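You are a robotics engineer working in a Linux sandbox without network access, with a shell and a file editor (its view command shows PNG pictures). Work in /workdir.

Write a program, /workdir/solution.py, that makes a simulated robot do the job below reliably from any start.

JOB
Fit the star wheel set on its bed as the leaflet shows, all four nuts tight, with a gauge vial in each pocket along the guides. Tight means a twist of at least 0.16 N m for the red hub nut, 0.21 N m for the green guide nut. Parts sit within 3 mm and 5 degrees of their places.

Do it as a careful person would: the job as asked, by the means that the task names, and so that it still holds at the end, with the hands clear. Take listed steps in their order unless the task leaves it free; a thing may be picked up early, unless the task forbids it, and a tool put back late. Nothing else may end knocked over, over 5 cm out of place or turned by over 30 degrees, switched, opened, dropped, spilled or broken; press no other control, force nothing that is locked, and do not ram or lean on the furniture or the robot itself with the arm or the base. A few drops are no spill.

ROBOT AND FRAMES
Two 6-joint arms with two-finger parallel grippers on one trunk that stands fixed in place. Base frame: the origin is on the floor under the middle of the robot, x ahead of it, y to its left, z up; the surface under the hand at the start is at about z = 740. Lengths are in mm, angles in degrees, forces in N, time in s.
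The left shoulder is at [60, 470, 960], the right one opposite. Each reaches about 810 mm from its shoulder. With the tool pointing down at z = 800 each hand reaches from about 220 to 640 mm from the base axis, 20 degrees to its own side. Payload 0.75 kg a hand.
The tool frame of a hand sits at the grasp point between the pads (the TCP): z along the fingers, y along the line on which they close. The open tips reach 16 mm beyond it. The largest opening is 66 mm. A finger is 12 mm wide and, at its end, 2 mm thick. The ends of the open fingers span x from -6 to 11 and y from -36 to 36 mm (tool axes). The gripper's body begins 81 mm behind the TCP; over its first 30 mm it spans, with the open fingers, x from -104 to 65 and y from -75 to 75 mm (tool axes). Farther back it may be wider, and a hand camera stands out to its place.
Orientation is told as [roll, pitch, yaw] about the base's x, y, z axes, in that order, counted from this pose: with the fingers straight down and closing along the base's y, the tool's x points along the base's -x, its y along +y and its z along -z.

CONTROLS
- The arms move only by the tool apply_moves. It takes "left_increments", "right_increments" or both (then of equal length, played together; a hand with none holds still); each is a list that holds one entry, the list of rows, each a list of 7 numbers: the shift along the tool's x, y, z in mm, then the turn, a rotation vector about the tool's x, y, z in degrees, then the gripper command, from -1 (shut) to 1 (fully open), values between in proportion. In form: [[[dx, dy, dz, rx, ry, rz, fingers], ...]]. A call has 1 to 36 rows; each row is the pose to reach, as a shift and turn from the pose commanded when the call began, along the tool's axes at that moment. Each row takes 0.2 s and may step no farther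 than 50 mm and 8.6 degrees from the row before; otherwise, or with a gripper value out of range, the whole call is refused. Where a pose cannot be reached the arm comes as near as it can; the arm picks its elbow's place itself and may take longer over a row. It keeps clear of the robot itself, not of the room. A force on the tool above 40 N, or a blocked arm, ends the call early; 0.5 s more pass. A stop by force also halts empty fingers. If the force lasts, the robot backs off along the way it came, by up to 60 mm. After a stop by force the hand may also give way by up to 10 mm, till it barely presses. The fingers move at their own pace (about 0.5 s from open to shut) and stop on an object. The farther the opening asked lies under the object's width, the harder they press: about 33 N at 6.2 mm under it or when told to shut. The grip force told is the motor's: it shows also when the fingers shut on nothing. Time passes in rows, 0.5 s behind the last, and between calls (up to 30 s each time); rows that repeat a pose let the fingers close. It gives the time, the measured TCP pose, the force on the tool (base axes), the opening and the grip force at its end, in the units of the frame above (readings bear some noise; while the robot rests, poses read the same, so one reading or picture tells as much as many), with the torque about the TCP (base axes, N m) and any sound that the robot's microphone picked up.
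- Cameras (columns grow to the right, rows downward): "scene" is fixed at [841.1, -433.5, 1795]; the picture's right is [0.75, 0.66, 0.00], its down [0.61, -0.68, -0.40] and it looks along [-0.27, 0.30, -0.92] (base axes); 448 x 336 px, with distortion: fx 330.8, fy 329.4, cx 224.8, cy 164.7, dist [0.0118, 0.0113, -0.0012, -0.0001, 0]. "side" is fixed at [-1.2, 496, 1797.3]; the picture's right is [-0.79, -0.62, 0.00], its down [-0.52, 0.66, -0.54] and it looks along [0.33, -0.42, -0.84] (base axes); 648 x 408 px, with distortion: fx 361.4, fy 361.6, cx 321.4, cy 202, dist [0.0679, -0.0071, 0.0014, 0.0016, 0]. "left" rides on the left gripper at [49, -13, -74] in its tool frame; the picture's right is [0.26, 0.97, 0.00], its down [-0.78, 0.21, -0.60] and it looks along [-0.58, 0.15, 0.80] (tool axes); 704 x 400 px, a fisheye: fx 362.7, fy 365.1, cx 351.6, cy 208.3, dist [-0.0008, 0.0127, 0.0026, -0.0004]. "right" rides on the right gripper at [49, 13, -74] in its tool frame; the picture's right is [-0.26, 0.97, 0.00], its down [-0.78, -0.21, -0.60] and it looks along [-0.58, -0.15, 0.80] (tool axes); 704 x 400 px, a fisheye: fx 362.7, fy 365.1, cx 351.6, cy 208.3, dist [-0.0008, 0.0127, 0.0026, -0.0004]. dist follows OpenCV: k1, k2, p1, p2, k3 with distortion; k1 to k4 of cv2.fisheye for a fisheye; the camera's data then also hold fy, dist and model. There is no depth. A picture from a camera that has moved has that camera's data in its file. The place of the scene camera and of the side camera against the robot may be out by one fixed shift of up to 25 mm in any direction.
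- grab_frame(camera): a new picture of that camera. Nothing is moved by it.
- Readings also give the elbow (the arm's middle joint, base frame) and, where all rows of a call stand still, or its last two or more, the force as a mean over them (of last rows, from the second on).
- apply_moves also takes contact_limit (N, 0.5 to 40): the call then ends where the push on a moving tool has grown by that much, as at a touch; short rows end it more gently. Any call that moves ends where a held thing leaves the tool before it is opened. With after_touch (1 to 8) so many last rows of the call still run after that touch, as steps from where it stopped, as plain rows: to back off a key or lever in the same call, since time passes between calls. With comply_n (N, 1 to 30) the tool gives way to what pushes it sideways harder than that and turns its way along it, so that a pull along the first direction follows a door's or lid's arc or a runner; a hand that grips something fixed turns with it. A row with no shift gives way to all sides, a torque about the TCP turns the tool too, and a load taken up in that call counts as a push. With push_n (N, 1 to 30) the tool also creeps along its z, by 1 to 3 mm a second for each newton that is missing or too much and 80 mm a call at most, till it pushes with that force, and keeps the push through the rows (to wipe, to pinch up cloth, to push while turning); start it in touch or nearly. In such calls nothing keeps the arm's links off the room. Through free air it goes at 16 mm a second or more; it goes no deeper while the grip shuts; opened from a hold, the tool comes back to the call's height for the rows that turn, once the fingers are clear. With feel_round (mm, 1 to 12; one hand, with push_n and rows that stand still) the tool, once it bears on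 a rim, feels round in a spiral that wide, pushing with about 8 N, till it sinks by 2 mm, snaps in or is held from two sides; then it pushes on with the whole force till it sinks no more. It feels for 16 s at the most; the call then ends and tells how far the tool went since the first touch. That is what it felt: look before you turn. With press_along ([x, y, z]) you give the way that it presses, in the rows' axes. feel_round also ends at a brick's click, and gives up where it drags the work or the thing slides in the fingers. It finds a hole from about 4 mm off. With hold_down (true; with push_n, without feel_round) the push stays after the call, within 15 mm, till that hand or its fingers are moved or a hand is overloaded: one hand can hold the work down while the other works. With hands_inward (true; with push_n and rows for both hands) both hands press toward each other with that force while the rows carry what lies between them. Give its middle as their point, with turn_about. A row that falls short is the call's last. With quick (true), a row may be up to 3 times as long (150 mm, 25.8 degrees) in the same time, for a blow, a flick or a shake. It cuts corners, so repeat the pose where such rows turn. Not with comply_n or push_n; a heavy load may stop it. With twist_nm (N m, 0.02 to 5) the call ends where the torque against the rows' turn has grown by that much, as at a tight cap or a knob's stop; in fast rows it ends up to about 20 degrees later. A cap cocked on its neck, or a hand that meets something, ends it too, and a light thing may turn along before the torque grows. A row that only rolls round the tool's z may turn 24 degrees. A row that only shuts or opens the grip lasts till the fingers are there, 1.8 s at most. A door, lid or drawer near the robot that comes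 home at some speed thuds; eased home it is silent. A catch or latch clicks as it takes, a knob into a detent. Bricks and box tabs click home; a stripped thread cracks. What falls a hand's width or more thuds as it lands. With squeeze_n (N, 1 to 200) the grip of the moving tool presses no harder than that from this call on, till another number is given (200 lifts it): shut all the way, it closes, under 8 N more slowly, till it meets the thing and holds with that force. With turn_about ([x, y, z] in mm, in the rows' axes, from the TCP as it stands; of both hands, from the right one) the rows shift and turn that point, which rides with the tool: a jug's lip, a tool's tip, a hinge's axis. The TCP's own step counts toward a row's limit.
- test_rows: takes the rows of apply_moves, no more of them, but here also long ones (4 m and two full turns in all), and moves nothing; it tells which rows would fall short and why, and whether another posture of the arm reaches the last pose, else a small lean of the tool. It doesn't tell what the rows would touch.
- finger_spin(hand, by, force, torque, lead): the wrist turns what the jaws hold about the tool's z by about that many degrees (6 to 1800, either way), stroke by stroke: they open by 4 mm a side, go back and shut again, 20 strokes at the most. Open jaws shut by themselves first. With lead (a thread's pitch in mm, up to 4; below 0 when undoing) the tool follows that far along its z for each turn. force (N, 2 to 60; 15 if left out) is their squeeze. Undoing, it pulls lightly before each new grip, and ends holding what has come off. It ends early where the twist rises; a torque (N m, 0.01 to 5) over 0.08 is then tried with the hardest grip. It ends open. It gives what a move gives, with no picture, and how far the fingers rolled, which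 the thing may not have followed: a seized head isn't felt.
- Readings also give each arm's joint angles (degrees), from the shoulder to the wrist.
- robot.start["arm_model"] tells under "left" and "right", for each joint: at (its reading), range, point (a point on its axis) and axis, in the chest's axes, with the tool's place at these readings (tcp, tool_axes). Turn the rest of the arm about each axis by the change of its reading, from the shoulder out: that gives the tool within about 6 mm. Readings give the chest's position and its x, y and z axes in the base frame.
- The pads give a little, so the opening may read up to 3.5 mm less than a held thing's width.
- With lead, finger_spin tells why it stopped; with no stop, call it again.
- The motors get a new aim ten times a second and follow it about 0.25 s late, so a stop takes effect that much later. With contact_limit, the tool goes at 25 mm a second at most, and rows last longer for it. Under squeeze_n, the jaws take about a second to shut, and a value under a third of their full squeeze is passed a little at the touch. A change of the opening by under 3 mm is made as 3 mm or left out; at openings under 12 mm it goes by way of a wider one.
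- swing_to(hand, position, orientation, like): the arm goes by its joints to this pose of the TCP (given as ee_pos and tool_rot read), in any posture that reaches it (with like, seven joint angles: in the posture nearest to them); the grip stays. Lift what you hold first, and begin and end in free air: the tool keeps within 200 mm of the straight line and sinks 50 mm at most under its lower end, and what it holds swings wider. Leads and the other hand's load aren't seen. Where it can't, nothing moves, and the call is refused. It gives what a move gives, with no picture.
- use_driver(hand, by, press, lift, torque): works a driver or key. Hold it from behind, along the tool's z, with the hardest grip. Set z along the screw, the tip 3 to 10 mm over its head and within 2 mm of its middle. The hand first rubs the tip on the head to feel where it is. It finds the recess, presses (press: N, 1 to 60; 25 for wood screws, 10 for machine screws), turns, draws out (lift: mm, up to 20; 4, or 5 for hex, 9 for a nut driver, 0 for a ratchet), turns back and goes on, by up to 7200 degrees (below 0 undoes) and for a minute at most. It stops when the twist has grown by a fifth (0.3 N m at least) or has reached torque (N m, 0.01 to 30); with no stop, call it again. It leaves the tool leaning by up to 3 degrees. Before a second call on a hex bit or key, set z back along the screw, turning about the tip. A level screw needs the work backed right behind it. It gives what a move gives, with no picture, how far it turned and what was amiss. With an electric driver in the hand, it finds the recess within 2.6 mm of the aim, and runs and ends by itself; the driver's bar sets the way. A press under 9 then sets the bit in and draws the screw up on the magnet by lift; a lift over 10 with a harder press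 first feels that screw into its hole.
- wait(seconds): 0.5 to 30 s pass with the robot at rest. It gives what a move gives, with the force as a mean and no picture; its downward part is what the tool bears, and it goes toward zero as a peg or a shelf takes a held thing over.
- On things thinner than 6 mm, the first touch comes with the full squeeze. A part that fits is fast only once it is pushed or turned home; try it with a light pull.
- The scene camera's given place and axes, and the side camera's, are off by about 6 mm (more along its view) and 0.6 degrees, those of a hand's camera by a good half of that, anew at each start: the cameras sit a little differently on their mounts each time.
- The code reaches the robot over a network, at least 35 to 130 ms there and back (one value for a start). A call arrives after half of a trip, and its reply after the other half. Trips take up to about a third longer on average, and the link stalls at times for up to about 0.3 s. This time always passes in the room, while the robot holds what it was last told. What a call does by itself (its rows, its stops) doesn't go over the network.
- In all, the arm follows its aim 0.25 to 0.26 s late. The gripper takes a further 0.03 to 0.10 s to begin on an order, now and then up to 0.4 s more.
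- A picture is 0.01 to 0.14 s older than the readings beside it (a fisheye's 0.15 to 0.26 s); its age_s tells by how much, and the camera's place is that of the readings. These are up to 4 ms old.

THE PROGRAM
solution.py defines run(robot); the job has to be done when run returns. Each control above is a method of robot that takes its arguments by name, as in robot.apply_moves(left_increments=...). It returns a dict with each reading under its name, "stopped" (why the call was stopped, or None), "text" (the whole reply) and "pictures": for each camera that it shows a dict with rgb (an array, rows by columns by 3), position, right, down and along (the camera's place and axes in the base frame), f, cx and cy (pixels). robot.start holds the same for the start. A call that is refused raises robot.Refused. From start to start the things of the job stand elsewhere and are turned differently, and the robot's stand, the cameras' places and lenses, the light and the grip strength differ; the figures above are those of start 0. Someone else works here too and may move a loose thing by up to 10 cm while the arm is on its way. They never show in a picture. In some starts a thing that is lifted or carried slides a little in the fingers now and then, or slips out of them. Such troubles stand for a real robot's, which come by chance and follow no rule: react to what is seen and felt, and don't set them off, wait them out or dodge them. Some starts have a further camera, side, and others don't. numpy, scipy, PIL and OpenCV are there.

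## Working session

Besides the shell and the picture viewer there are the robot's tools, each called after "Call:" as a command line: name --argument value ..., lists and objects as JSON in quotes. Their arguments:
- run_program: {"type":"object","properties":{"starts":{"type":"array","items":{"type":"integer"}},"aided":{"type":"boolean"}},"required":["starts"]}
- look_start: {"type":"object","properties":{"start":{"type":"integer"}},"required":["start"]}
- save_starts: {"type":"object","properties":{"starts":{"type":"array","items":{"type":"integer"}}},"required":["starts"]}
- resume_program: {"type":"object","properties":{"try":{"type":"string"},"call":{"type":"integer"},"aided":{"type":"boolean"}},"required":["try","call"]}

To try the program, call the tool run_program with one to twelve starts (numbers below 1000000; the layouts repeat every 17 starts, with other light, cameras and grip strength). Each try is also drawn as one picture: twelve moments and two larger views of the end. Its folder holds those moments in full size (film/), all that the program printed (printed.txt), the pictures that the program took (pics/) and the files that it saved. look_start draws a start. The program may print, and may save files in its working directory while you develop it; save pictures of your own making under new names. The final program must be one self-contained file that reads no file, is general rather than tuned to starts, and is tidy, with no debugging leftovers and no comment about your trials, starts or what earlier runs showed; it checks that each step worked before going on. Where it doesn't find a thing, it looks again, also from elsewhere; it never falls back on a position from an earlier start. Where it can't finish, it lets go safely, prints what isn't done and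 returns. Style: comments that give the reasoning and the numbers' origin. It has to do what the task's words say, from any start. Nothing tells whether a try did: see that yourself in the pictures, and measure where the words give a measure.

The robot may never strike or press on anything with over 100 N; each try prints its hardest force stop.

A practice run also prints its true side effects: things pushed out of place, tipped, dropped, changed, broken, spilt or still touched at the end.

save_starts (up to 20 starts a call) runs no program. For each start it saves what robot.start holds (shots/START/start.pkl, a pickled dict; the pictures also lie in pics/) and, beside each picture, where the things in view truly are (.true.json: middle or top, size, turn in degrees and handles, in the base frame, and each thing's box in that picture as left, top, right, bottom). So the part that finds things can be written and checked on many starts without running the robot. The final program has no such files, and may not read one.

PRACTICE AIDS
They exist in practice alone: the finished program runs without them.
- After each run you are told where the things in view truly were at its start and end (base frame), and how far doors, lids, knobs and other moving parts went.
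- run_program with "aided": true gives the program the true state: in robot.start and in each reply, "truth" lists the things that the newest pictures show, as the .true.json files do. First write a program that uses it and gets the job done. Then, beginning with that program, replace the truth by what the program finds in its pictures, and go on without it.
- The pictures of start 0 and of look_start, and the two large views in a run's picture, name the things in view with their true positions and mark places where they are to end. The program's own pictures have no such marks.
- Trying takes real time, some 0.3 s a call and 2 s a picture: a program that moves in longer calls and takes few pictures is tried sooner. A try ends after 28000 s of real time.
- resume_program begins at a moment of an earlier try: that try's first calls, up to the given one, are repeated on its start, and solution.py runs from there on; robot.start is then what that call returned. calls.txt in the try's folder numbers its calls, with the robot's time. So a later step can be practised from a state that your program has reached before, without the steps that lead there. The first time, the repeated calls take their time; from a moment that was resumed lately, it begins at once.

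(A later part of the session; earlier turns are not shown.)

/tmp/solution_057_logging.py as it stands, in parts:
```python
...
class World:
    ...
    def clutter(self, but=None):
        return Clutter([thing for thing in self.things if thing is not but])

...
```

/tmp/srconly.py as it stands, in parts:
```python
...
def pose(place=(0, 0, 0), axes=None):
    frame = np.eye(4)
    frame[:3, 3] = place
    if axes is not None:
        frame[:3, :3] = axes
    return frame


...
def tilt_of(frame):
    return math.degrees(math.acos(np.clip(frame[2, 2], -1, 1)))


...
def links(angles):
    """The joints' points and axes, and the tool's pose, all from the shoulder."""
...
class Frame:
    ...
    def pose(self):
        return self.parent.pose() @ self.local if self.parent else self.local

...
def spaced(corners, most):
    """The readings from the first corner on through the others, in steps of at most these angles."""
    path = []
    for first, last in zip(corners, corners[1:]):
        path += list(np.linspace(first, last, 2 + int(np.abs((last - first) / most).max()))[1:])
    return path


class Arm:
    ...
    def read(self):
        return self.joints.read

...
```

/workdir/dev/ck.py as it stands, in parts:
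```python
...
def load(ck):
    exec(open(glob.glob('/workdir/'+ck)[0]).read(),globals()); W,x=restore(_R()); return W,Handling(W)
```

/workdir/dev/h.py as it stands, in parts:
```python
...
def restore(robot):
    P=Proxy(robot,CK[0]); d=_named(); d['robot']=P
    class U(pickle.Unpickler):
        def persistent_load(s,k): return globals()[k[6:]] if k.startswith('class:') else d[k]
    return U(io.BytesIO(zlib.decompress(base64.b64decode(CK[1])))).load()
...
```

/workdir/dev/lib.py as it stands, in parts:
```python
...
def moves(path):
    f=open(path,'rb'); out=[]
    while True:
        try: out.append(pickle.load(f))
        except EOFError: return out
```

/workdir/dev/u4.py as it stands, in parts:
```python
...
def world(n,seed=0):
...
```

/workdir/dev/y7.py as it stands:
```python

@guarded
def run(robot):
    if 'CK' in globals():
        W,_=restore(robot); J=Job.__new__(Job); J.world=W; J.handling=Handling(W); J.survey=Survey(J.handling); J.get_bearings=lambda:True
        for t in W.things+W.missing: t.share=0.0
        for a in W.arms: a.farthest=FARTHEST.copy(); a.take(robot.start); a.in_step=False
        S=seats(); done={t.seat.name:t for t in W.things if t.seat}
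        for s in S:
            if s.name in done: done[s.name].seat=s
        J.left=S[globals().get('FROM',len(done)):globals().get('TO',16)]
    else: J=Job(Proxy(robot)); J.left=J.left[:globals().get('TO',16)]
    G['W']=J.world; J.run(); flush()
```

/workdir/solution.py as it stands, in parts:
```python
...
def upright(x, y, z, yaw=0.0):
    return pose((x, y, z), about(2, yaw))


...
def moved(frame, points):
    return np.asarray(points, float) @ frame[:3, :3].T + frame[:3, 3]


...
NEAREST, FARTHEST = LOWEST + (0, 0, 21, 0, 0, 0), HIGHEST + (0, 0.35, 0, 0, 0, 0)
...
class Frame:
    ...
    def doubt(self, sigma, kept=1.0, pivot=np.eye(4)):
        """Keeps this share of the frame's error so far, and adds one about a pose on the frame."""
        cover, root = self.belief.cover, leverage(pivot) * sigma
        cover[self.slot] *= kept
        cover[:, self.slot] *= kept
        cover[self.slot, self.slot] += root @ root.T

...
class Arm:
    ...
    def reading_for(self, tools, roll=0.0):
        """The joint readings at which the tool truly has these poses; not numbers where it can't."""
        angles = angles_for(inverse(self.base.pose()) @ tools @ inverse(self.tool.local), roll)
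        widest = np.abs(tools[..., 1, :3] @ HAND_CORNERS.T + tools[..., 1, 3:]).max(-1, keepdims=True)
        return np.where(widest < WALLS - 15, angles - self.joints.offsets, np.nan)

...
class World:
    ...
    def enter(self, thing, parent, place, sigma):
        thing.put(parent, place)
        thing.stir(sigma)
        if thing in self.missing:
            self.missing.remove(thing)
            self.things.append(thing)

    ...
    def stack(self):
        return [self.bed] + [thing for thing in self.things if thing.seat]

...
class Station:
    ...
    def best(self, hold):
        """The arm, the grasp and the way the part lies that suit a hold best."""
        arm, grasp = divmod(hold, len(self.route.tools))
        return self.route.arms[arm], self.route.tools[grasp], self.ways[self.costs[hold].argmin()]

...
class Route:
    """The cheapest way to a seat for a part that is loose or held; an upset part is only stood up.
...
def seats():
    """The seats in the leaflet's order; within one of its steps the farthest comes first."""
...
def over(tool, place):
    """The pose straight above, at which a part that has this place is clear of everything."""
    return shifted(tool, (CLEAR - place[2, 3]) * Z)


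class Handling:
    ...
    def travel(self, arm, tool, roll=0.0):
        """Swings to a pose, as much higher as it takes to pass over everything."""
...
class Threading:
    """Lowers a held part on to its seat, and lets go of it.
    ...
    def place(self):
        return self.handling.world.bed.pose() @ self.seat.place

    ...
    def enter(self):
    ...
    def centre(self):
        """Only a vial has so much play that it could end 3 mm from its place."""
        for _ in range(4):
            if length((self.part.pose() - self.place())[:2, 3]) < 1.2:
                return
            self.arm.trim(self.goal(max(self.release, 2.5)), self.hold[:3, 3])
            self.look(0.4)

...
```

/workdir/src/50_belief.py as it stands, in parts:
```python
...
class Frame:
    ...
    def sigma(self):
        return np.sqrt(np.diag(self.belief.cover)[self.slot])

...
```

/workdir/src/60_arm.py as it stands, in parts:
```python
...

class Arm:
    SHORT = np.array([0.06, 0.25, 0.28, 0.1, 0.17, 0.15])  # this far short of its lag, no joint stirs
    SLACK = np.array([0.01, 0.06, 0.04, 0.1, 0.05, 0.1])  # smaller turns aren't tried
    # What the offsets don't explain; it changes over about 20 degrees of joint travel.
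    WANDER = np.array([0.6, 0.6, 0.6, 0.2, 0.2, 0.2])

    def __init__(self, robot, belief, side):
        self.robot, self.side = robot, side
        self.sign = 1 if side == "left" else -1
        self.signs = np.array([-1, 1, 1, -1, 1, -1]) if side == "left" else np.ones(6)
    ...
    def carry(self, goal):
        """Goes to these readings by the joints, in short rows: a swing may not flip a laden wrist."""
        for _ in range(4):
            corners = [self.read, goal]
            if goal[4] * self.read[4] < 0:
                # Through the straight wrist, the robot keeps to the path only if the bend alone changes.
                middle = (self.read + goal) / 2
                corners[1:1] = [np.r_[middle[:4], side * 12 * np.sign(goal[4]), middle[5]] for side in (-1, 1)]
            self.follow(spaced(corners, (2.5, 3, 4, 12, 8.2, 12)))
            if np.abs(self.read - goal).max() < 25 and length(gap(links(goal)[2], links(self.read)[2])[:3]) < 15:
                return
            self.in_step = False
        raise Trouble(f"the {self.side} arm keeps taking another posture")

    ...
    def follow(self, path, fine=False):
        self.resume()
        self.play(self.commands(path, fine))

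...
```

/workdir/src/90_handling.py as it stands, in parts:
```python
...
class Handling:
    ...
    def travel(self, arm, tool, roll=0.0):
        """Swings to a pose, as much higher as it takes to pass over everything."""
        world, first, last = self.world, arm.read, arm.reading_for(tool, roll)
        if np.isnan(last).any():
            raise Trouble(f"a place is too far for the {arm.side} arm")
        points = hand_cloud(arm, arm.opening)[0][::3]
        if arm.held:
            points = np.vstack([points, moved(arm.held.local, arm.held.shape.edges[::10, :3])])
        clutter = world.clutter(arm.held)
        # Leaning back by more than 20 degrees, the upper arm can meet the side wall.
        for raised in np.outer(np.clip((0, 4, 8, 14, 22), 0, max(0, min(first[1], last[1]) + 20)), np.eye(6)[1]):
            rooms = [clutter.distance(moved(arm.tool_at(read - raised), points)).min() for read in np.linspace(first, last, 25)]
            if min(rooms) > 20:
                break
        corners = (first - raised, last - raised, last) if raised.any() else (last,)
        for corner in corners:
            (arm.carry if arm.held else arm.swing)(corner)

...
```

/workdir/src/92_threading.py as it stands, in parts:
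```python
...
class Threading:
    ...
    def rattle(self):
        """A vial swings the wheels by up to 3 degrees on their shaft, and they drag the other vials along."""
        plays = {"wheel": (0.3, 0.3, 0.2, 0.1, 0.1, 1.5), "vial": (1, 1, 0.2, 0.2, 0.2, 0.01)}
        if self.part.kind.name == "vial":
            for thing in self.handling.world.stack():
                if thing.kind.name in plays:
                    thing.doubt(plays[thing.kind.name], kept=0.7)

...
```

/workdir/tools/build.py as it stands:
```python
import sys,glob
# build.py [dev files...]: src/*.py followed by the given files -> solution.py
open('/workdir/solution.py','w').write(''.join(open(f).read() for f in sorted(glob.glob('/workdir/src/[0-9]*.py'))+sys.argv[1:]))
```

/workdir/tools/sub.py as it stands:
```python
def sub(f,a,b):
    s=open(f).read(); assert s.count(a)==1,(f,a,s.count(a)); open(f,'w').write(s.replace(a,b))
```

```bash
cd /workdir && cat > /tmp/q1.py <<'E'
exec(open('/tmp/srconly.py').read())
np.set_printoptions(precision=1,suppress=True,linewidth=200)
import pickle
sh=pose((60,-470,960))
f=open('runs/057_start207/moves.pkl','rb')
while True:
    try: n,side,before,read,cmd,held,force,tq,op,seat=pickle.load(f)
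    except EOFError: break
    if n in (249,279,314):
        print(n,before,read,cmd)
        first,goal=before,cmd
        middle=(first+goal)/2
        corners=[first]+[np.r_[middle[:4],s*12*np.sign(goal[4]),middle[5]] for s in (-1,1)]+[goal]
        P=spaced(corners,(2.5,3,4,12,8.2,12))
        if n!=279:
          for k,q in enumerate(P):
            T=sh@links(q)[2]; print(k+1,q,T[:3,3],'lean %.0f'%(180-tilt_of(T)))
E
python /tmp/q1.py; grep -n "^249\|^ *249\|^279" runs/057_start207/calls.txt | cut -c1-400; cat src/45_kinematics.py | sed -n 1,70p
```

```text
249 [ 36.3  13.7 141.8  80.6 -53.3 -30.4] [40.6 46.2 78.1  9.3 12.3  8.8] [ 42.6  63.3  42.1 -29.6  10.   28.9]
1 [ 36.5  15.6 138.   76.4 -50.2 -28.1] [ 438.5 -375.2  865.7] lean 60
2 [ 36.8  17.5 134.2  72.2 -47.  -25.8] [ 458.3 -345.9  865.4] lean 60
3 [ 37.   19.4 130.3  67.9 -43.8 -23.6] [ 476.1 -316.7  865.7] lean 61
4 [ 37.3  21.3 126.5  63.7 -40.6 -21.3] [ 491.8 -288.   866.3] lean 61
5 [ 37.5  23.2 122.7  59.4 -37.4 -19. ] [ 505.5 -260.   867.2] lean 61
6 [ 37.7  25.1 118.8  55.2 -34.3 -16.7] [ 517.4 -232.8  868. ] lean 61
7 [ 38.   27.  115.   51.  -31.1 -14.4] [ 527.4 -206.7  868.8] lean 62
8 [ 38.2  28.9 111.1  46.7 -27.9 -12.2] [ 535.9 -181.8  869.3] lean 62
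9 [ 38.5  30.9 107.3  42.5 -24.7  -9.9] [ 542.9 -158.4  869.4] lean 62
10 [ 38.7  32.8 103.5  38.3 -21.5  -7.6] [ 548.8 -136.4  869. ] lean 62
11 [ 39.   34.7  99.6  34.  -18.4  -5.3] [ 553.7 -116.1  868.2] lean 62
12 [ 39.2  36.6  95.8  29.8 -15.2  -3. ] [557.9 -97.5 866.8] lean 61
13 [ 39.4  38.5  92.   25.5 -12.   -0.8] [561.5 -80.7 864.9] lean 61
14 [39.4 38.5 92.  25.5 -4.  -0.8] [543.7 -79.9 843.4] lean 53
15 [39.4 38.5 92.  25.5  4.  -0.8] [523.5 -81.  824.3] lean 46
16 [39.4 38.5 92.  25.5 12.  -0.8] [501.2 -83.9 807.9] lean 39
17 [39.7 40.4 88.1 21.3 11.8  1.5] [515.1 -73.1 811.4] lean 41
18 [39.9 42.3 84.3 17.1 11.7  3.8] [528.5 -62.5 815.3] lean 42
19 [40.2 44.2 80.4 12.8 11.5  6.1] [541.4 -52.  819.6] lean 44
20 [40.4 46.1 76.6  8.6 11.4  8.4] [553.8 -41.9 824.2] lean 46
21 [40.7 48.  72.8  4.3 11.2 10.6] [565.6 -31.9 829.1] lean 48
22 [40.9 49.9 68.9  0.1 11.1 12.9] [576.8 -22.3 834.4] lean 50
23 [41.1 51.8 65.1 -4.1 10.9 15.2] [587.4 -12.9 840.1] lean 52
24 [41.4 53.8 61.3 -8.4 10.8 17.5] [597.3  -3.9 846.1] lean 54
25 [ 41.6  55.7  57.4 -12.6  10.6  19.8] [606.4   4.8 852.5] lean 57
26 [ 41.9  57.6  53.6 -16.8  10.4  22. ] [614.8  13.1 859.2] lean 59
27 [ 42.1  59.5  49.7 -21.1  10.3  24.3] [622.5  21.1 866.1] lean 61
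28 [ 42.4  61.4  45.9 -25.3  10.1  26.6] [629.3  28.6 873.4] lean 64
29 [ 42.6  63.3  42.1 -29.6  10.   28.9] [635.3  35.7 881. ] lean 66
279 [ 36.6  13.6 141.7  80.5 -53.3 -30.5] [40.8 46.  77.7  6.9 13.  11.5] [ 42.6  63.3  42.2 -29.3  10.   28.5]
314 [ 37.6  15.4 137.9  88.9 -55.7 -34. ] [ 41.5  63.6  42.9 -12.8   9.5  10.6] [ 41.6  63.1  42.4 -12.7   9.   10.6]
1 [ 37.8  17.4 134.   84.7 -52.1 -32.2] [ 442.2 -372.4  864.3] lean 60
2 [ 37.9  19.4 130.   80.5 -48.5 -30.3] [ 464.1 -342.   863.6] lean 59
3 [ 38.1  21.4 126.   76.2 -44.8 -28.4] [ 483.7 -311.6  863.6] lean 60
4 [ 38.3  23.4 122.   72.  -41.2 -26.6] [ 500.9 -281.5  864.1] lean 60
5 [ 38.4  25.4 118.   67.7 -37.5 -24.7] [ 515.9 -252.   865. ] lean 60
6 [ 38.6  27.4 114.1  63.5 -33.9 -22.9] [ 528.7 -223.4  866. ] lean 60
7 [ 38.8  29.3 110.1  59.3 -30.2 -21. ] [ 539.4 -195.9  866.9] lean 61
8 [ 38.9  31.3 106.1  55.  -26.6 -19.1] [ 548.2 -169.8  867.6] lean 61
9 [ 39.1  33.3 102.1  50.8 -22.9 -17.3] [ 555.3 -145.2  867.9] lean 61
10 [ 39.3  35.3  98.1  46.6 -19.3 -15.4] [ 561.  -122.3  867.6] lean 61
11 [ 39.4  37.3  94.2  42.3 -15.6 -13.6] [ 565.4 -101.3  866.7] lean 61
12 [ 39.6  39.3  90.2  38.1 -12.  -11.7] [568.9 -82.2 865.2] lean 60
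13 [ 39.6  39.3  90.2  38.1  -4.  -11.7] [549.7 -75.9 846. ] lean 54
14 [ 39.6  39.3  90.2  38.1   4.  -11.7] [528.  -71.6 829. ] lean 47
15 [ 39.6  39.3  90.2  38.1  12.  -11.7] [504.3 -69.2 814.7] lean 42
16 [39.8 41.2 86.2 33.9 11.7 -9.8] [518.6 -58.8 818.3] lean 43
17 [39.9 43.2 82.2 29.6 11.5 -8. ] [532.5 -48.7 822.2] lean 45
18 [40.1 45.2 78.2 25.4 11.2 -6.1] [545.8 -39.  826.4] lean 47
19 [40.3 47.2 74.3 21.2 11.  -4.3] [558.7 -29.5 831. ] lean 48
20 [40.4 49.2 70.3 16.9 10.7 -2.4] [570.9 -20.3 836. ] lean 50
21 [40.6 51.2 66.3 12.7 10.5 -0.5] [582.5 -11.5 841.4] lean 52
22 [40.8 53.1 62.3  8.5 10.2  1.3] [593.5  -3.  847.1] lean 54
23 [40.9 55.1 58.3  4.2 10.   3.2] [603.7   5.1 853.2] lean 57
24 [41.1 57.1 54.4 -0.   9.7  5. ] [613.2  12.8 859.6] lean 59
25 [41.3 59.1 50.4 -4.3  9.5  6.9] [622.   20.1 866.3] lean 61
26 [41.4 61.1 46.4 -8.5  9.2  8.8] [629.9  26.9 873.4] lean 63
27 [ 41.6  63.1  42.4 -12.7   9.   10.6] [636.9  33.3 880.8] lean 66
249:249 383.1 s apply_moves
279:279 442.8 s apply_moves


# ---------------------------------------------------------------------------------------------
# An arm's links, from robot.start["arm_model"].  Its six angles are those of the waist, the
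# shoulder, the elbow, the forearm's roll, the wrist's bend and the wrist's roll.
# ---------------------------------------------------------------------------------------------

UPPER_ARM = np.array([59.55, 0.0, 300.0])
FOREARM, HAND = 300.0, 199.74
LOWEST, HIGHEST = np.array([-175, -104, 2, -175, -105, -175.0]), np.array([175, 70, 178, 175, 126, 175.0])
# As read.  Stretched out, the arm sags beyond the command; with the elbow under 23 degrees the shoulder sticks.
NEAREST, FARTHEST = LOWEST + (0, 0, 21, 0, 0, 0), HIGHEST + (0, 0.35, 0, 0, 0, 0)


def links(angles):
    """The joints' points and axes, and the tool's pose, all from the shoulder."""
    waist = about(2, angles[0])
    elbow = waist @ about(1, angles[1]) @ UPPER_ARM
    forearm = waist @ about(1, angles[1] + angles[2] - 90)
    wrist = elbow + FOREARM * forearm[:, 0]
    rolled = forearm @ about(0, angles[3])
    hand = rolled @ about(1, angles[4]) @ about(0, angles[5])
    return (np.array([0 * Z, 0 * Z, elbow, wrist, wrist, wrist]),
            np.array([Z, waist[:, 1], waist[:, 1], forearm[:, 0], rolled[:, 1], hand[:, 0]]),
            pose(wrist + HAND * hand[:, 0], hand @ about(1, 90)))


def rates(angles, point):
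    """How a point on the tool shifts and turns for a degree of each joint (6 x 6)."""
    points, axes, _ = links(angles)
    return np.c_[np.radians(np.cross(axes, point - points)), axes].T


def angles_for(tools, roll=0.0):
    """The angles that put the tool at each pose, elbow up; not numbers where it is too far.

    Of the wrist's two ways there, it is the one whose forearm is rolled nearer to roll.
    """
    wrist = tools[..., :3, 3] - HAND * tools[..., :3, 2]
    span, upper = np.linalg.norm(wrist, axis=-1), length(UPPER_ARM)
    span = np.where((span > 150) & (span < upper + FOREARM), span, np.nan)
    crank = math.atan2(UPPER_ARM[0], UPPER_ARM[2])
    lift = np.arccos((span ** 2 + upper ** 2 - FOREARM ** 2) / (2 * upper * span)) + np.arcsin(wrist[..., 2] / span)
    bend = np.arccos((span ** 2 - upper ** 2 - FOREARM ** 2) / (2 * upper * FOREARM))
    waist, dip = np.arctan2(wrist[..., 1], wrist[..., 0]), bend - lift
    ahead = np.stack([np.cos(waist) * np.cos(dip), np.sin(waist) * np.cos(dip), -np.sin(dip)], -1)
    aside = np.stack([-np.sin(waist), np.cos(waist), 0 * waist], -1)
    rest = np.stack([ahead, aside, np.cross(ahead, aside)], -2) @ tools[..., :3, :3] @ about(1, -90)
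    side = np.where(rest[..., 1, 0] * np.sin(np.radians(roll)) >= rest[..., 2, 0] * np.cos(np.radians(roll)), 1, -1)
    return np.degrees(np.stack([waist, np.pi / 2 - crank - lift, bend + crank,
                                np.arctan2(side * rest[..., 1, 0], -side * rest[..., 2, 0]),
                                side * np.arccos(np.clip(rest[..., 0, 0], -1, 1)),
                                np.arctan2(side * rest[..., 0, 1], side * rest[..., 0, 2])], -1))


def tool_axes(azimuth, lean):
    """The fingers point along azimuth, lean away from straight down, and close level."""
    return about(2, azimuth) @ about(1, -lean) @ TOOL_DOWN


def azimuth_of(tool):
    return wrap(bearing(tool[:3, 1]) - 90)


def tool_for(point, target, azimuth, lean):
    """The pose that puts a point of the tool on a target."""
    return pose(target, tool_axes(azimuth, lean)) @ pose(np.negative(point))
```

```bash
cd /workdir && PYTHONPATH=tools python - <<'E'
from sub import sub
sub('src/60_arm.py','''class Arm:
    SHORT''','''def laden_path(first, last):
    """Through the straight wrist, the robot keeps to a path of rows only if the bend alone changes."""
    middle = (first + last) / 2
    flip = [np.r_[middle[:4], side * 12 * np.sign(last[4]), middle[5]] for side in (-1, 1) if first[4] * last[4] < 0]
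    return spaced([first, *flip, last], (2.5, 3, 4, 12, 8.2, 12))


class Arm:
    SHORT''')
sub('src/60_arm.py','''            corners = [self.read, goal]
            if goal[4] * self.read[4] < 0:
                # Through the straight wrist, the robot keeps to the path only if the bend alone changes.
                middle = (self.read + goal) / 2
                corners[1:1] = [np.r_[middle[:4], side * 12 * np.sign(goal[4]), middle[5]] for side in (-1, 1)]
            self.follow(spaced(corners, (2.5, 3, 4, 12, 8.2, 12)))
''','''            self.follow(laden_path(self.read, goal))
''')
sub('src/90_handling.py','''        clutter = world.clutter(arm.held)
        # Leaning''','''        clutter, path = world.clutter(arm.held), laden_path(first, last) if arm.held else np.linspace(first, last, 25)
        # Leaning''')
sub('src/90_handling.py','''.min() for read in np.linspace(first, last, 25)]''','''.min() for read in (first, *path)]''')
E
cat src/75_room.py | sed -n 1,81p; grep -h "STOP\|TROUBLE" runs/057_start2*/out.txt | grep TROUBLE | cut -c1-140 | sed -E 's/\(the readings.*//' 
```

```text
# ---------------------------------------------------------------------------------------------
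# Whether an arm has the reach, and its hand the room, for a pose.
# ---------------------------------------------------------------------------------------------

def strain(read, leeway=0.0):
    """What speaks against these joint readings: about 1 is awkward, infinite is out of reach.

    With leeway the shoulder may fall short by that angle, which costs 2 mm of reach a degree.
    """
    waist, shoulder, elbow, forearm, bend, roll = np.moveaxis(read, -1, 0)
    out = UPPER_ARM[0] * np.cos(np.radians(shoulder)) + UPPER_ARM[2] * np.sin(np.radians(shoulder)) + FOREARM * np.sin(np.radians(shoulder + elbow))
    # The arm is straight at an elbow of 11 degrees and the wrist at a bend of 0: neither steers
    # well there.  Nearer than 230 mm to the waist's axis the hand comes close to the arm's foot,
    # and with the waist turned by 77 degrees the arm meets the trunk.
    possible = ((shoulder < FARTHEST[1] + leeway) & (elbow > 19) & (np.abs(bend) > 4) & (bend > -98) & (bend < 118)
                & (np.abs(forearm) < 160) & (np.abs(roll) < 160) & (out > 230) & (np.abs(waist) < 72))
    cost = (np.clip((shoulder - 62) / 6, 0, None) ** 2 + np.clip((30 - elbow) / 12, 0, None) ** 2
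            + np.clip((20 - np.abs(bend)) / 12, 0, None) ** 2 + np.clip((np.abs(waist) - 62) / 8, 0, None) ** 2
            + (forearm / 110) ** 2 + (roll / 150) ** 2)
    return np.where(possible, cost, np.inf)


def crust(low, high, spacing):
    """Points on the faces of a box."""
    lines = [np.linspace(a, b, math.ceil((b - a) / spacing) + 1) for a, b in zip(low, high)]
    points = np.stack(np.meshgrid(*lines), -1).reshape(-1, 3)
    return points[((points == low) | (points == high)).any(1)]


def hand_cloud(arm, opening):
    """Points on the hand, in the tool's frame, and how far each is to keep from other things."""
    fingers = []
    for side in (-1, 1):
        rings = finger_rings(opening, side)
        for first, last in zip(rings, rings[1:]):
            for ring in np.linspace(last, first, math.ceil((last[0, 2] - first[0, 2]) / 4), endpoint=False):
                fingers += [np.linspace(a, b, math.ceil(length(b - a) / 4), endpoint=False) for a, b in zip(ring, np.roll(ring, 1, 0))]
    fingers = np.vstack(fingers)
    camera = moved(arm.camera.local, crust((-8, -8, -15), (8, 8, 0), 4))
    body = np.vstack([crust((-35, -75, -115), (32, 75, -81), 8), crust((-104, -25, -130), (-35, 25, -81), 12),
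                      crust((-33, -35, -230), (33, 35, -115), 12)])
    # The tips are steered by sight to a millimetre; the rest is known less well.
    return (np.vstack([fingers, camera, body]),
            np.r_[np.interp(fingers[:, 2], (-60, 5), (2.5, 0.8)), np.full(len(camera), 2.5), np.full(len(body), 4.0)])


class Clutter:
    """What stands in the way: the table, the things given, and the leaflet behind the bed."""

    FAR = 30.0  # greater distances are of no interest

    def __init__(self, things):
        self.things = [(thing.kind, inverse(thing.pose())) for thing in things]

    def distance(self, points, more=(), table=True):
        """How far each point is from the nearest obstacle; more holds further kinds and poses."""
        distance = points[:, 2] - TABLE if table else np.full(len(points), self.FAR)
        for kind, back in self.things + [(kind, inverse(place)) for kind, place in more]:
            local = moved(back, points)
            if kind.name == "bed":
                x, y, z = (points - inverse(back)[:3, 3]).T
                distance = np.minimum(distance, np.max([175 - x, np.abs(y) - 235, z - 330], 0))
            near = (local[:, 2] < kind.height + self.FAR) & (np.hypot(local[:, 0], local[:, 1]) < kind.radius + self.FAR)
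            if near.any():
                distance[near] = np.minimum(distance[near], kind.shape.distance(local[near]))
        return distance

    def crowding(self, cloud, tools, more=()):
        """What speaks against the hand at these poses: 0 with room to spare, infinite without."""
        points, margins = cloud
        room = np.inf
        for tool in tools:
            placed = moved(tool, points)
            low = placed[:, 2] < TABLE + 105  # the tallest thing is the red nut on the shaft
            if low.any():
                room = min(room, (self.distance(placed[low], more) / margins[low]).min())
            if room < 1:
                return np.inf
        return 1.5 * max(0.0, 2.5 - room) ** 2
TROUBLE 591 the left arm was stopped: stopped in row 15 (left hand): the force on the tool passed its limit at 54 N 
TROUBLE 603 the left arm was stopped: stopped in row 13 (left hand): the force on the tool passed its limit at 53 N 
TROUBLE 618 the left arm was stopped: stopped in row 11 (left hand): the force on the tool passed its limit at 44 N 
TROUBLE 630 the left arm was stopped: stopped in row 6 (left hand): the force on the tool passed its limit at 40 N 
TROUBLE 145 the guide is not where it was
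TROUBLE 414 the right arm has fallen short
TROUBLE 752 the left arm was stopped: stopped in row 15 (left hand): the force on the tool passed its limit at 73 N 
TROUBLE 788 the left arm was stopped: stopped in row 12 (left hand): the force on the tool passed its limit at 53 N 
TROUBLE 800 the left arm was stopped: stopped in row 7 (left hand): the force on the tool passed its limit at 44 N 
TROUBLE 812 the left arm was stopped: stopped in row 12 (left hand): the force on the tool passed its limit at 53 N 
TROUBLE 678 the left arm was stopped: stopped in row 8 (left hand): the force on the tool passed its limit at 45 N 
TROUBLE 693 the left arm was stopped: stopped in row 7 (left hand): the force on the tool passed its limit at 40 N 
TROUBLE 716 the left arm was stopped: stopped in row 14 (left hand): the force on the tool passed its limit at 55 N 
TROUBLE 728 the left arm was stopped: stopped in row 13 (left hand): the force on the tool passed its limit at 53 N 
TROUBLE 740 the left arm was stopped: stopped in row 14 (left hand): the force on the tool passed its limit at 53 N 
TROUBLE 752 the left arm was stopped: stopped in row 15 (left hand): the force on the tool passed its limit at 56 N 
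TROUBLE 383 the left spacer has shifted in the fingers
TROUBLE 742 the left arm was stopped: stopped in row 16 (left hand): the force on the tool passed its limit at 56 N 
TROUBLE 830 the left arm was stopped: stopped in row 9 (left hand): the force on the tool passed its limit at 43 N 
TROUBLE 844 the left arm was stopped: stopped in row 15 (left hand): the force on the tool passed its limit at 54 N 
TROUBLE 857 the left arm was stopped: stopped in row 9 (left hand): the force on the tool passed its limit at 40 N 
TROUBLE 873 the left arm was stopped: stopped in row 8 (left hand): the force on the tool passed its limit at 42 N 
TROUBLE 887 the left arm was stopped: stopped in row 15 (left hand): the force on the tool passed its limit at 52 N 
TROUBLE 903 the left arm was stopped: stopped in row 13 (left hand): the force on the tool passed its limit at 54 N 
TROUBLE 1080 the left arm was stopped: stopped in row 20 (left hand): the force on the tool passed its limit at 45 N 
TROUBLE 1110 the left arm was stopped: stopped in row 20 (left hand): the force on the tool passed its limit at 50 N 
TROUBLE 160 the guide does not lie in the fingers as it should
TROUBLE 194 the guide does not lie in the fingers as it should
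TROUBLE 977 the left arm was stopped: stopped in row 2 (left hand): the force on the tool passed its limit at 48 N 
TROUBLE 1192 the left arm was stopped: stopped in row 5 (left hand): the force on the tool passed its limit at 52 N 
TROUBLE 1779 the green nut does not get tight
TROUBLE 1913 the left arm was stopped: stopped in row 2 (left hand): the force on the tool passed its limit at 40 N 
TROUBLE 1996 the left arm was stopped: stopped in row 5 (left hand): the force on the tool passed its limit at 62 N 
TROUBLE 2150 the left arm was stopped: stopped in row 2 (left hand): the force on the tool passed its limit at 50 N 
TROUBLE 2529 the left arm was stopped: stopped in row 8 (left hand): the force on the tool passed its limit at 40 N 
TROUBLE 2740 the green nut does not get tight
TROUBLE 2817 the left arm was stopped: stopped in row 2 (left hand): the force on the tool passed its limit at 40 N 
TROUBLE 2858 the left arm was stopped: stopped in row 2 (left hand): the force on the tool passed its limit at 40 N 
TROUBLE 249 the right arm was stopped: stopped in row 24 (right hand): the force on the tool passed its limit at 42 N 
TROUBLE 279 the right arm was stopped: stopped in row 23 (right hand): the force on the tool passed its limit at 64 N 
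TROUBLE 767 the green nut is not where it was
TROUBLE 1254 the left arm was stopped: stopped in row 7 (left hand): the held thing left the tool; the commanded pose is now the measured on
TROUBLE 1421 the left arm was stopped: stopped in row 6 (left hand): the force on the tool passed its limit at 40 N 
TROUBLE 1525 the left arm was stopped: stopped in row 1 (left hand): the force on the tool passed its limit at 46 N 
TROUBLE 1302 the left arm was stopped: stopped in row 5 (left hand): the force on the tool passed its limit at 45 N 
TROUBLE 654 the green nut is not where it was
TROUBLE 1151 the left arm was stopped: stopped in row 10 (left hand): the held thing left the tool; the commanded pose is now the measured o
TROUBLE 1367 the right arm was stopped: stopped in row 6 (right hand): the held thing left the tool; the commanded pose is now the measured 
TROUBLE 146 the left arm was stopped: stopped in row 6 (left hand): the held thing left the tool; the commanded pose is now the measured one
TROUBLE 974 the green nut is not where it was
TROUBLE 992 the green nut is not where it was
TROUBLE 1010 the green nut is not where it was
TROUBLE 432 no hand gets a guide there
TROUBLE 462 no hand gets a guide there
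```

```bash
cd /workdir && awk '/checkpoint s9 /,/THREAD.*left green/' runs/057_start210/out.txt | cut -c1-230 | head -40; echo; awk '/checkpoint s6 /,/THREAD.*upper guide/' runs/057_start211/out.txt | grep -v "^   look" | cut -c1-200 | head -30
```

```text
checkpoint s9 800
   look 804 bed 0.74 n300 x1 [0.9 -1.2 -1.1 0.0 -0.0 -0.0] | greenN 0.86 n182 x0 [-0.5 -0.5 1.4 -0.0 -0.0 -0.2] | greenN 0.86 n182 x6 [-0.8 -0.3 1.6 -0.0 -0.0 -19.3] | greenN 0.85 n190 x5 [-0.4 -0.7 1.6 -0.0 -0.0 18.5] | vial 0.89
TAKE n804 t1205 green nut cost 0.7 p0.1 l T0 g26 (445,287) L26 a55 h0 c0.6 q[30, 113, 41, 36] -> l T0 g26 (617,117) L26 a2 h0 c0.0 q[54, 49, -3, 52]
   look 809 greenN 0.78 n272 x1 [-0.4 -0.8 1.4 0.0 -0.0 -0.9]
   look 812 greenN 0.73 n333 x1 [-0.5 -0.7 0.9 0.0 0.1 -0.1]
   look 822 greenN* 0.77 n315 x0 [-0.2 -0.1 0.9 -0.0 -0.2 -0.3]
  hold err [-0.1 -0.0 -1.3] [0.3 0.1 0.3] w 24.7 truth None
THREAD n822 t1225 the left green nut entry 8.5 l T0 g26 (617,117) L26 a2 h0 c0.0 q[55, 49, -2, 52]

checkpoint s6 413
TAKE n417 t611 guide cost 11.4 p0.4 l T0 g8 (569,344) L8 a-40 h0 c0.3 q[37, 96, -10, 42] -> l T0 g8 (508,338) L8 a70 h0 c0.4 q[53, 65, 7, 62]
  hold err [0.9 0.3 -1.4] [-0.9 -0.2 -1.3] w 25.8 truth None
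TROUBLE 432 no hand gets a guide there
TAKE n445 t648 guide cost 11.3 p0.4 l T0 g8 (569,345) L8 a-39 h0 c0.2 q[37, 96, -10, 42] -> l T0 g8 (508,338) L8 a70 h0 c0.4 q[53, 65, 7, 62]
  hold err [0.4 0.4 -1.2] [-0.9 0.2 -0.8] w 25.8 truth None
TROUBLE 462 no hand gets a guide there
TAKE n475 t686 guide cost 13.2 p0.4 l T0 g8 (568,346) L8 a-38 h0 c0.7 q[37, 96, -10, 42] -> l T0 g8 (508,338) L8 a95 h0 c0.7 q[57, 57, 7, 69]
  hold err [1.2 0.3 -0.7] [-0.9 -0.6 -1.1] w 25.8 truth None
PUT n489 t704 l T0 g9 (508,268) L9 a101 h0 c1.0 q[63, 45, 7, 75]
TAKE n500 t727 guide cost 4.4 p2.8 l T0 g44 (507,270) L44 a-44 h0 c1.6 q[46, 93, -74, 38] -> l T0 g44 (613,27) L44 a1 h0 c0.0 q[58, 55, 1, 24]
  hold err [0.9 -0.0 -0.3] [-0.2 -0.1 -1.5] w 26.9 truth None
THREAD n518 t748 the upper guide entry 26.0 l T0 g44 (613,27) L44 a-0 h0 c0.2 q[58, 55, -3, 24]
```

```bash
cd /workdir && awk '/checkpoint s10 /,/checkpoint on10/' runs/057_start210/out.txt | cut -c1-330 | head -24; echo;  awk '/TAKE n417/,/TAKE n445/' runs/057_start211/out.txt | cut -c1-250; sed -n 95,206p src/80_plans.py
```

```text
checkpoint s10 962
   look 966 bed 0.84 n99 x0 [-0.4 -0.9 -0.4 -0.0 0.0 -0.1] | greenN 0.84 n188 x0 [-0.6 0.4 2.3 -0.0 -0.0 -1.2] | greenN 0.83 n187 x6 [-0.3 0.5 2.0 -0.0 -0.0 -20.0] | greenN 0.83 n188 x5 [-0.7 0.2 2.4 -0.0 -0.0 17.6] | vial 0.77 n135 x0 [0.1 -0.5 -0.9 -0.0 -0.0 0.0]
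TAKE n966 t1553 green nut cost 5.1 p0.7 l T0 g58 (397,381) L58 a88 h0 c3.2 q[42, 110, 50, 73] -> l T0 g58 (616,-59) L58 a1 h0 c1.2 q[68, 36, 1, 19]
   look 971 greenN none
   look 974 greenN none | LOSE green nut
TROUBLE 974 the green nut is not where it was
   look 981 bed 0.80 n94 x0 [-0.3 -1.2 -0.4 -0.0 0.1 -0.1] | vial 0.80 n145 x0 [0.7 -1.1 -2.8 -0.0 0.0 0.0] | vial 0.78 n121 x0 [1.0 -4.6 -5.3 0.0 -0.0 -0.0] | NEW green nut [397.4 381.4] 42 T1 mid [397.3 381.4 753.2] None
   look 984 bed 0.78 n100 x0 [-0.1 0.6 0.4 0.0 -0.0 0.0] | greenN 0.85 n188 x1 [0.0 0.3 1.5 -0.5 -0.5 0.0] | greenN 0.85 n189 x6 [0.2 0.3 1.5 -0.6 -0.5 -18.8] | greenN 0.85 n191 x6 [-0.1 0.3 1.6 -0.4 -0.6 18.9] | vial 0.77 n136 x0 [-0.1 0.4 -0.9 -0.0 -0.0 -0.0]
TAKE n984 t1577 green nut cost 5.1 p0.7 l T1 g58 (398,381) L58 a89 h0 c3.3 q[42, 111, 50, 73] -> l T0 g58 (616,-59) L58 a1 h0 c1.2 q[68, 36, 1, 19]
   look 989 greenN none
   look 992 greenN none | LOSE green nut
TROUBLE 992 the green nut is not where it was
   look 999 bed 0.82 n94 x0 [-0.3 -0.1 -0.5 0.0 0.0 -0.0] | vial 0.81 n145 x0 [0.8 -0.9 -1.9 -0.0 0.0 0.0] | vial 0.79 n122 x0 [1.1 -4.6 -5.3 0.0 -0.0 -0.0] | NEW green nut [397.4 381.4] 42 T0 mid [397.2 381.4 753.4] None
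   look 1002 bed 0.77 n99 x0 [-0.2 -0.2 -0.3 0.0 0.0 -0.0] | greenN 0.86 n189 x1 [-0.1 0.2 1.5 -0.6 -0.6 0.0] | greenN 0.85 n188 x6 [-0.1 0.2 1.5 -0.6 -0.5 -19.0] | greenN 0.85 n191 x6 [-0.3 0.1 1.6 -0.5 -0.6 18.8] | vial 0.79 n137 x0 [0.1 -0.2 -1.6 -0.0 0.0 0.0]
TAKE n1002 t1602 green nut cost 6.9 p1.1 l T1 g62 (398,381) L62 a88 h0 c4.3 q[44, 110, 52, 76] -> l T0 g62 (616,-59) L62 a-8 h0 c1.5 q[68, 40, -46, 15]
   look 1007 greenN none
   look 1010 greenN none | LOSE green nut
TROUBLE 1010 the green nut is not where it was
   look 1017 bed 0.82 n95 x0 [-0.2 -0.6 -0.4 -0.0 0.0 -0.0] | vial 0.80 n144 x0 [0.6 -0.8 -1.3 -0.0 0.1 0.0] | vial 0.78 n122 x0 [1.0 -4.8 -5.1 -0.0 0.0 0.0] | NEW green nut [397.5 381.4] -18 T1 mid [397.4 381.4 753.0] None
   look 1020 bed 0.83 n98 x0 [-0.1 0.2 -0.0 0.0 0.0 0.0] | greenN 0.86 n189 x1 [-0.0 0.3 1.2 0.2 -0.9 0.1] | greenN 0.85 n188 x6 [0.1 0.3 1.4 0.0 -0.9 -19.2] | greenN 0.85 n191 x6 [-0.3 0.2 1.5 0.3 -0.6 18.9] | vial 0.77 n137 x0 [-0.1 0.3 -1.1 -0.0 -0.0 -0.0]
TAKE n1020 t1628 green nut cost 7.4 p1.3 l T1 g54 (398,382) L54 a88 h0 c3.6 q[40, 113, 50, 69] -> l T4 g54 (616,-59) L58 a-2 h0 c2.5 q[68, 37, -11, 18]
   look 1025 greenN 0.52 n31 x3 [2.1 -1.0 -1.4 0.0 -0.1 -0.2]
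   look 1028 greenN none
   look 1034 greenN* 0.61 n297 x4 [-1.3 -0.3 2.1 -0.3 1.8 -0.1]

TAKE n417 t611 guide cost 11.4 p0.4 l T0 g8 (569,344) L8 a-40 h0 c0.3 q[37, 96, -10, 42] -> l T0 g8 (508,338) L8 a70 h0 c0.4 q[53, 65, 7, 62]
   look 422 guide 0.73 n596 x5 [-0.8 0.1 -0.2 -0.1 -0.4 -0.1]
   look 425 guide 0.63 n645 x3 [0.1 0.2 0.1 -0.2 -0.3 -0.1]
   look 432 guide* 0.67 n502 x8 [1.5 -2.3 2.7 -0.4 0.9 1.5]
  hold err [0.9 0.3 -1.4] [-0.9 -0.2 -1.3] w 25.8 truth None
TROUBLE 432 no hand gets a guide there
   look 436 guide* 0.67 n503 x1 [0.4 -0.2 0.5 -0.1 0.2 0.1]
   look 445 bed 0.70 n167 x0 [-0.0 -0.4 -0.6 0.1 -0.0 -0.1] | guide 0.81 n554 x0 [-0.2 1.2 -0.7 -0.0 -0.1 -0.1] | vial 0.74 n126 x0 [0.3 -3.5 -4.0 -0.0 -0.0 -0.0]
TAKE n445 t648 guide cost 11.3 p0.4 l T0 g8 (569,345) L8 a-39 h0 c0.2 q[37, 96, -10, 42] -> l T0 g8 (508,338) L8 a70 h0 c0.4 q[53, 65, 7, 62]
        points, margins = self.route.clouds[arm]
        margins = margins * (1 - 0.6 * self.route.leeway)
        crowding = self.route.clutter.crowding((points, margins), tools, [(self.route.part.kind, place)])
        if self.taking and crowding < np.inf:
            # Another thing may stand between the camera and what the fingers are to close on.
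            sight = np.linspace((close_by(tool) @ arm.camera.local)[:3, 3], moved(tool, PAD), 12)
            crowding += 2 * (self.route.clutter.distance(sight, table=False).min() < 4)
        self.costs[hold, way] += crowding
        self.checked[hold, way] = True
        return crowding == 0


def turnings(period, step):
    """The turns that leave a part looking the same."""
    return np.array([upright(0, 0, 0, angle) for angle in np.arange(0, 360, period or step)])


def on_side(yaw, tilt=90):
    """The axes of a part that has tipped over this way."""
    return about(2, yaw) @ about(1, tilt)


def resting(kind, place):
    """The pose that a part takes when it is left on the table, on its foot or on its side."""
    axis = place[:3, 2]
    level_axis = Z if tilt_of(place) < 45 else unit(axis * (1, 1, 0))
    axes = Rotation.align_vectors(level_axis, axis)[0].as_matrix() @ place[:3, :3]
    return pose((*place[:2, 3], TABLE - (kind.shape.edges[:, :3] @ axes[2]).min()), axes)


class Route:
    """The cheapest way to a seat for a part that is loose or held; an upset part is only stood up.

    A whim shakes the costs by that much, so that what has failed is not tried in the same way again.
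    """

    RELAY = 7.0  # the price of putting a part down once more

    def __init__(self, world, part, seat, whim=0):
        self.world, self.part, self.arms = world, part, world.arms
        self.whim, self.dice = whim, np.random.default_rng(whim)
        self.clutter = world.clutter(part)
        self.clouds = {arm: hand_cloud(arm, part.kind.width + GAPE) for arm in self.arms}
        self.tools, prices = grasps(part.kind, part.is_upset())
        holders = [arm.held is part for arm in self.arms]
        # A part never sits in the fingers quite as planned, and is not to be put down for that.
        self.leeway = float(any(holders))
        if any(holders):
            self.tools, prices = np.r_[self.tools, [inverse(part.local)]], np.r_[prices, np.inf]
            self.origin = None
            self.in_hand = np.where(np.outer(holders, np.isinf(prices)), 0, np.inf).ravel()
        else:
            self.origin = Station(self, part.pose(), turnings(part.kind.period, 6))
        self.prices = np.tile(prices, len(self.arms)) + whim * self.dice.random(len(self.arms) * len(prices))
        turns, stands = turnings(part.kind.period, 15), [about(2, yaw) for yaw in range(0, part.kind.period or 1, 30)]
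        if part.is_upset():
            self.goal = Station(self, pose(), np.vstack([place @ turns for place in self.free_places(stands)]))
            stands = [on_side(yaw) for yaw in range(0, 360, 45)]
        else:
            self.goal = self.seat_station(seat)
        self.cost, self.hold, self.target = self.search([])
        if self.cost > self.RELAY:
            self.cost, self.hold, self.target = self.search([Station(self, place, turns) for place in self.free_places(stands)])

    def seat_station(self, seat):
        kind = seat.kind
        turns = turnings(0 if "nut" in kind.name else kind.period, 3)
        heights = np.linspace(0, seat.loose, 1 + math.ceil(seat.loose / 5))
        ways, prices = [], []
        for tilt in seat.tilts:
            # It tilts about the fingers' closing line, and that is the same for all its grasps.
            askew = pose(axes=turn(-tilt * heading(azimuth_of(self.tools[-1]) + 90)))
            for height in heights:
                ways += list(pose(height * Z) @ turns @ askew)
                prices += [0.12 * height + 0.3 * tilt] * len(turns)
        return Station(self, self.world.bed.pose() @ seat.place, np.array(ways), np.array(prices), taking=False)

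    def free_places(self, stands):
        """For the part with each of these axes, among the spots where the set was found lying."""
        kind, places = self.part.kind, []
        for (x, y), axes in product(self.world.spots(70 if len(stands) > 2 else 45), stands):
            place = resting(kind, pose((x, y, 0), axes))
            points = level(moved(place, kind.shape.edges[::12, :3])[:, :2], TABLE + 5)
            if self.world.on_table(points) and self.clutter.distance(points, table=False).min() > 18:
                places.append(place)
        return places

    def search(self, relays):
        """The cost, the first hold and the first station of the best route by up to two relays."""
        table = np.array([station.costs.min(1) for station in relays]).reshape(-1, len(self.prices))
        while True:
            # onward[k][hold]: what is left to pay with that hold and k relays.
            onward, steps = [self.goal.costs.min(1)], []
            for _ in range(2 if relays else 0):
                retaken = table + self.prices + onward[-1]
                left = table + retaken.min(1)[:, None] + self.RELAY
                steps.append((left, retaken))
                onward.append(left.min(0))
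            totals = np.array(onward) + (self.origin.costs.min(1) + self.prices if self.origin else self.in_hand)
            count, first = np.unravel_index(totals.argmin(), totals.shape)
            if np.isinf(totals.min()):
                return np.inf, None, None
            hold, stops, visited = first, [(self.origin, first)] if self.origin else [], []
            for left, retaken in steps[:count][::-1]:
                visited.append(left[:, hold].argmin())
                stops.append((relays[visited[-1]], hold))
                hold = retaken[visited[-1]].argmin()
                stops.append((relays[visited[-1]], hold))
            if all([station.check(hold) for station, hold in stops + [(self.goal, hold)]]):
                return totals.min(), first, relays[visited[0]] if visited else self.goal
            for k in visited:
                table[k] = relays[k].costs.min(1)
```

```bash
cd /workdir && python tools/build.py dev/h.py runs/057_start211/ck_s13_1423.txt && cp solution.py /tmp/smoke.py && mkdir -p /tmp/sm && cd /tmp/sm && cat >> /tmp/smoke.py <<'E'

class R:
    start={'t':0}
    class Refused(Exception): pass
W,_=restore(R())
H=Handling(W); arm=W.arms[0]
for a in W.arms: a.farthest=FARTHEST.copy()
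seat=seats()[13]
part=[t for t in W.things if t.kind.name=='vial' and not t.seat][0]
route=Route(W,part,seat); a,grasp,way=route.origin.best(route.hold); print(a.side, route.target is route.goal)
a.joints.read=a.reading_for(part.pose()@way@grasp)
W.enter(part,a.tool,part.pose()@way,np.zeros(6)); a.held=part
route=Route(W,part,seat); T=Threading(H,route,seat)
a.carry=lambda g:print('carry',g)
H.travel(a,over(T.goal(0),T.place()))
a.joints.read=a.reading_for(T.goal(0,0.5,0.2))
wheels=[t for t in W.stack() if t.kind.name=='wheel']
print([(w.local[2,3],w.sigma()) for w in wheels]); T.rattle(); print([w.sigma() for w in wheels]); 
for _ in range(9): T.rattle()
print([w.sigma() for w in wheels],[t.sigma() for t in W.stack() if t.kind.name=='vial'],np.linalg.eigvalsh(W.belief.cover).min())
w=max(wheels,key=lambda w:w.local[2,3]); w.local=w.local@upright(0,0,0,2); w.doubt(np.zeros(6),kept=0.1)
a.trim=lambda g,p:print('trim',moved(g,p)-part.pose()[:3,3],'seat',seat.name)
T.look=lambda g:None
T.centre()
P=laden_path(np.array([36.3,13.7,141.8,80.6,-53.3,-30.4]),np.array([42.6,63.3,42.1,-29.6,10,28.9])); print(len(P),P[13])
E
python /tmp/smoke.py; cd /workdir; python tools/build.py dev/h.py dev/spy.py dev/y7.py; python -c "import ast;ast.parse(open('/workdir/solution.py').read())"
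```

```text
right True
carry [  38.66   53.54   55.6    65.89   57.26 -104.61]
carry [ 37.02  54.84  32.    13.75  25.67 -17.2 ]
carry [ 37.02  62.84  32.    13.75  25.67 -17.2 ]
[(np.float64(34.214168801621994), array([0.03, 0.03, 0.03, 0.02, 0.02, 0.02])), (np.float64(12.156659411564384), array([0.03, 0.03, 0.03, 0.02, 0.02, 0.02]))]
[array([0.3, 0.3, 0.2, 0.1, 0.1, 1.5]), array([0.3, 0.3, 0.2, 0.1, 0.1, 1.5])]
[array([0.42, 0.42, 0.28, 0.14, 0.14, 2.1 ]), array([0.42, 0.42, 0.28, 0.14, 0.14, 2.1 ])] [array([1.4 , 1.4 , 0.28, 0.28, 0.28, 0.01])] -3.68268057541905e-17
trim [-0.7  -1.63  2.5 ] seat the vial at -22.5 degrees
trim [-0.7  -1.63  2.5 ] seat the vial at -22.5 degrees
trim [-0.7  -1.63  2.5 ] seat the vial at -22.5 degrees
trim [-0.7  -1.63  2.5 ] seat the vial at -22.5 degrees
trim [-0.7  -1.63  2.5 ] seat the vial at -22.5 degrees
trim [-0.7  -1.63  2.5 ] seat the vial at -22.5 degrees
29 [39.45 38.5  91.95 25.5  -4.   -0.75]
```

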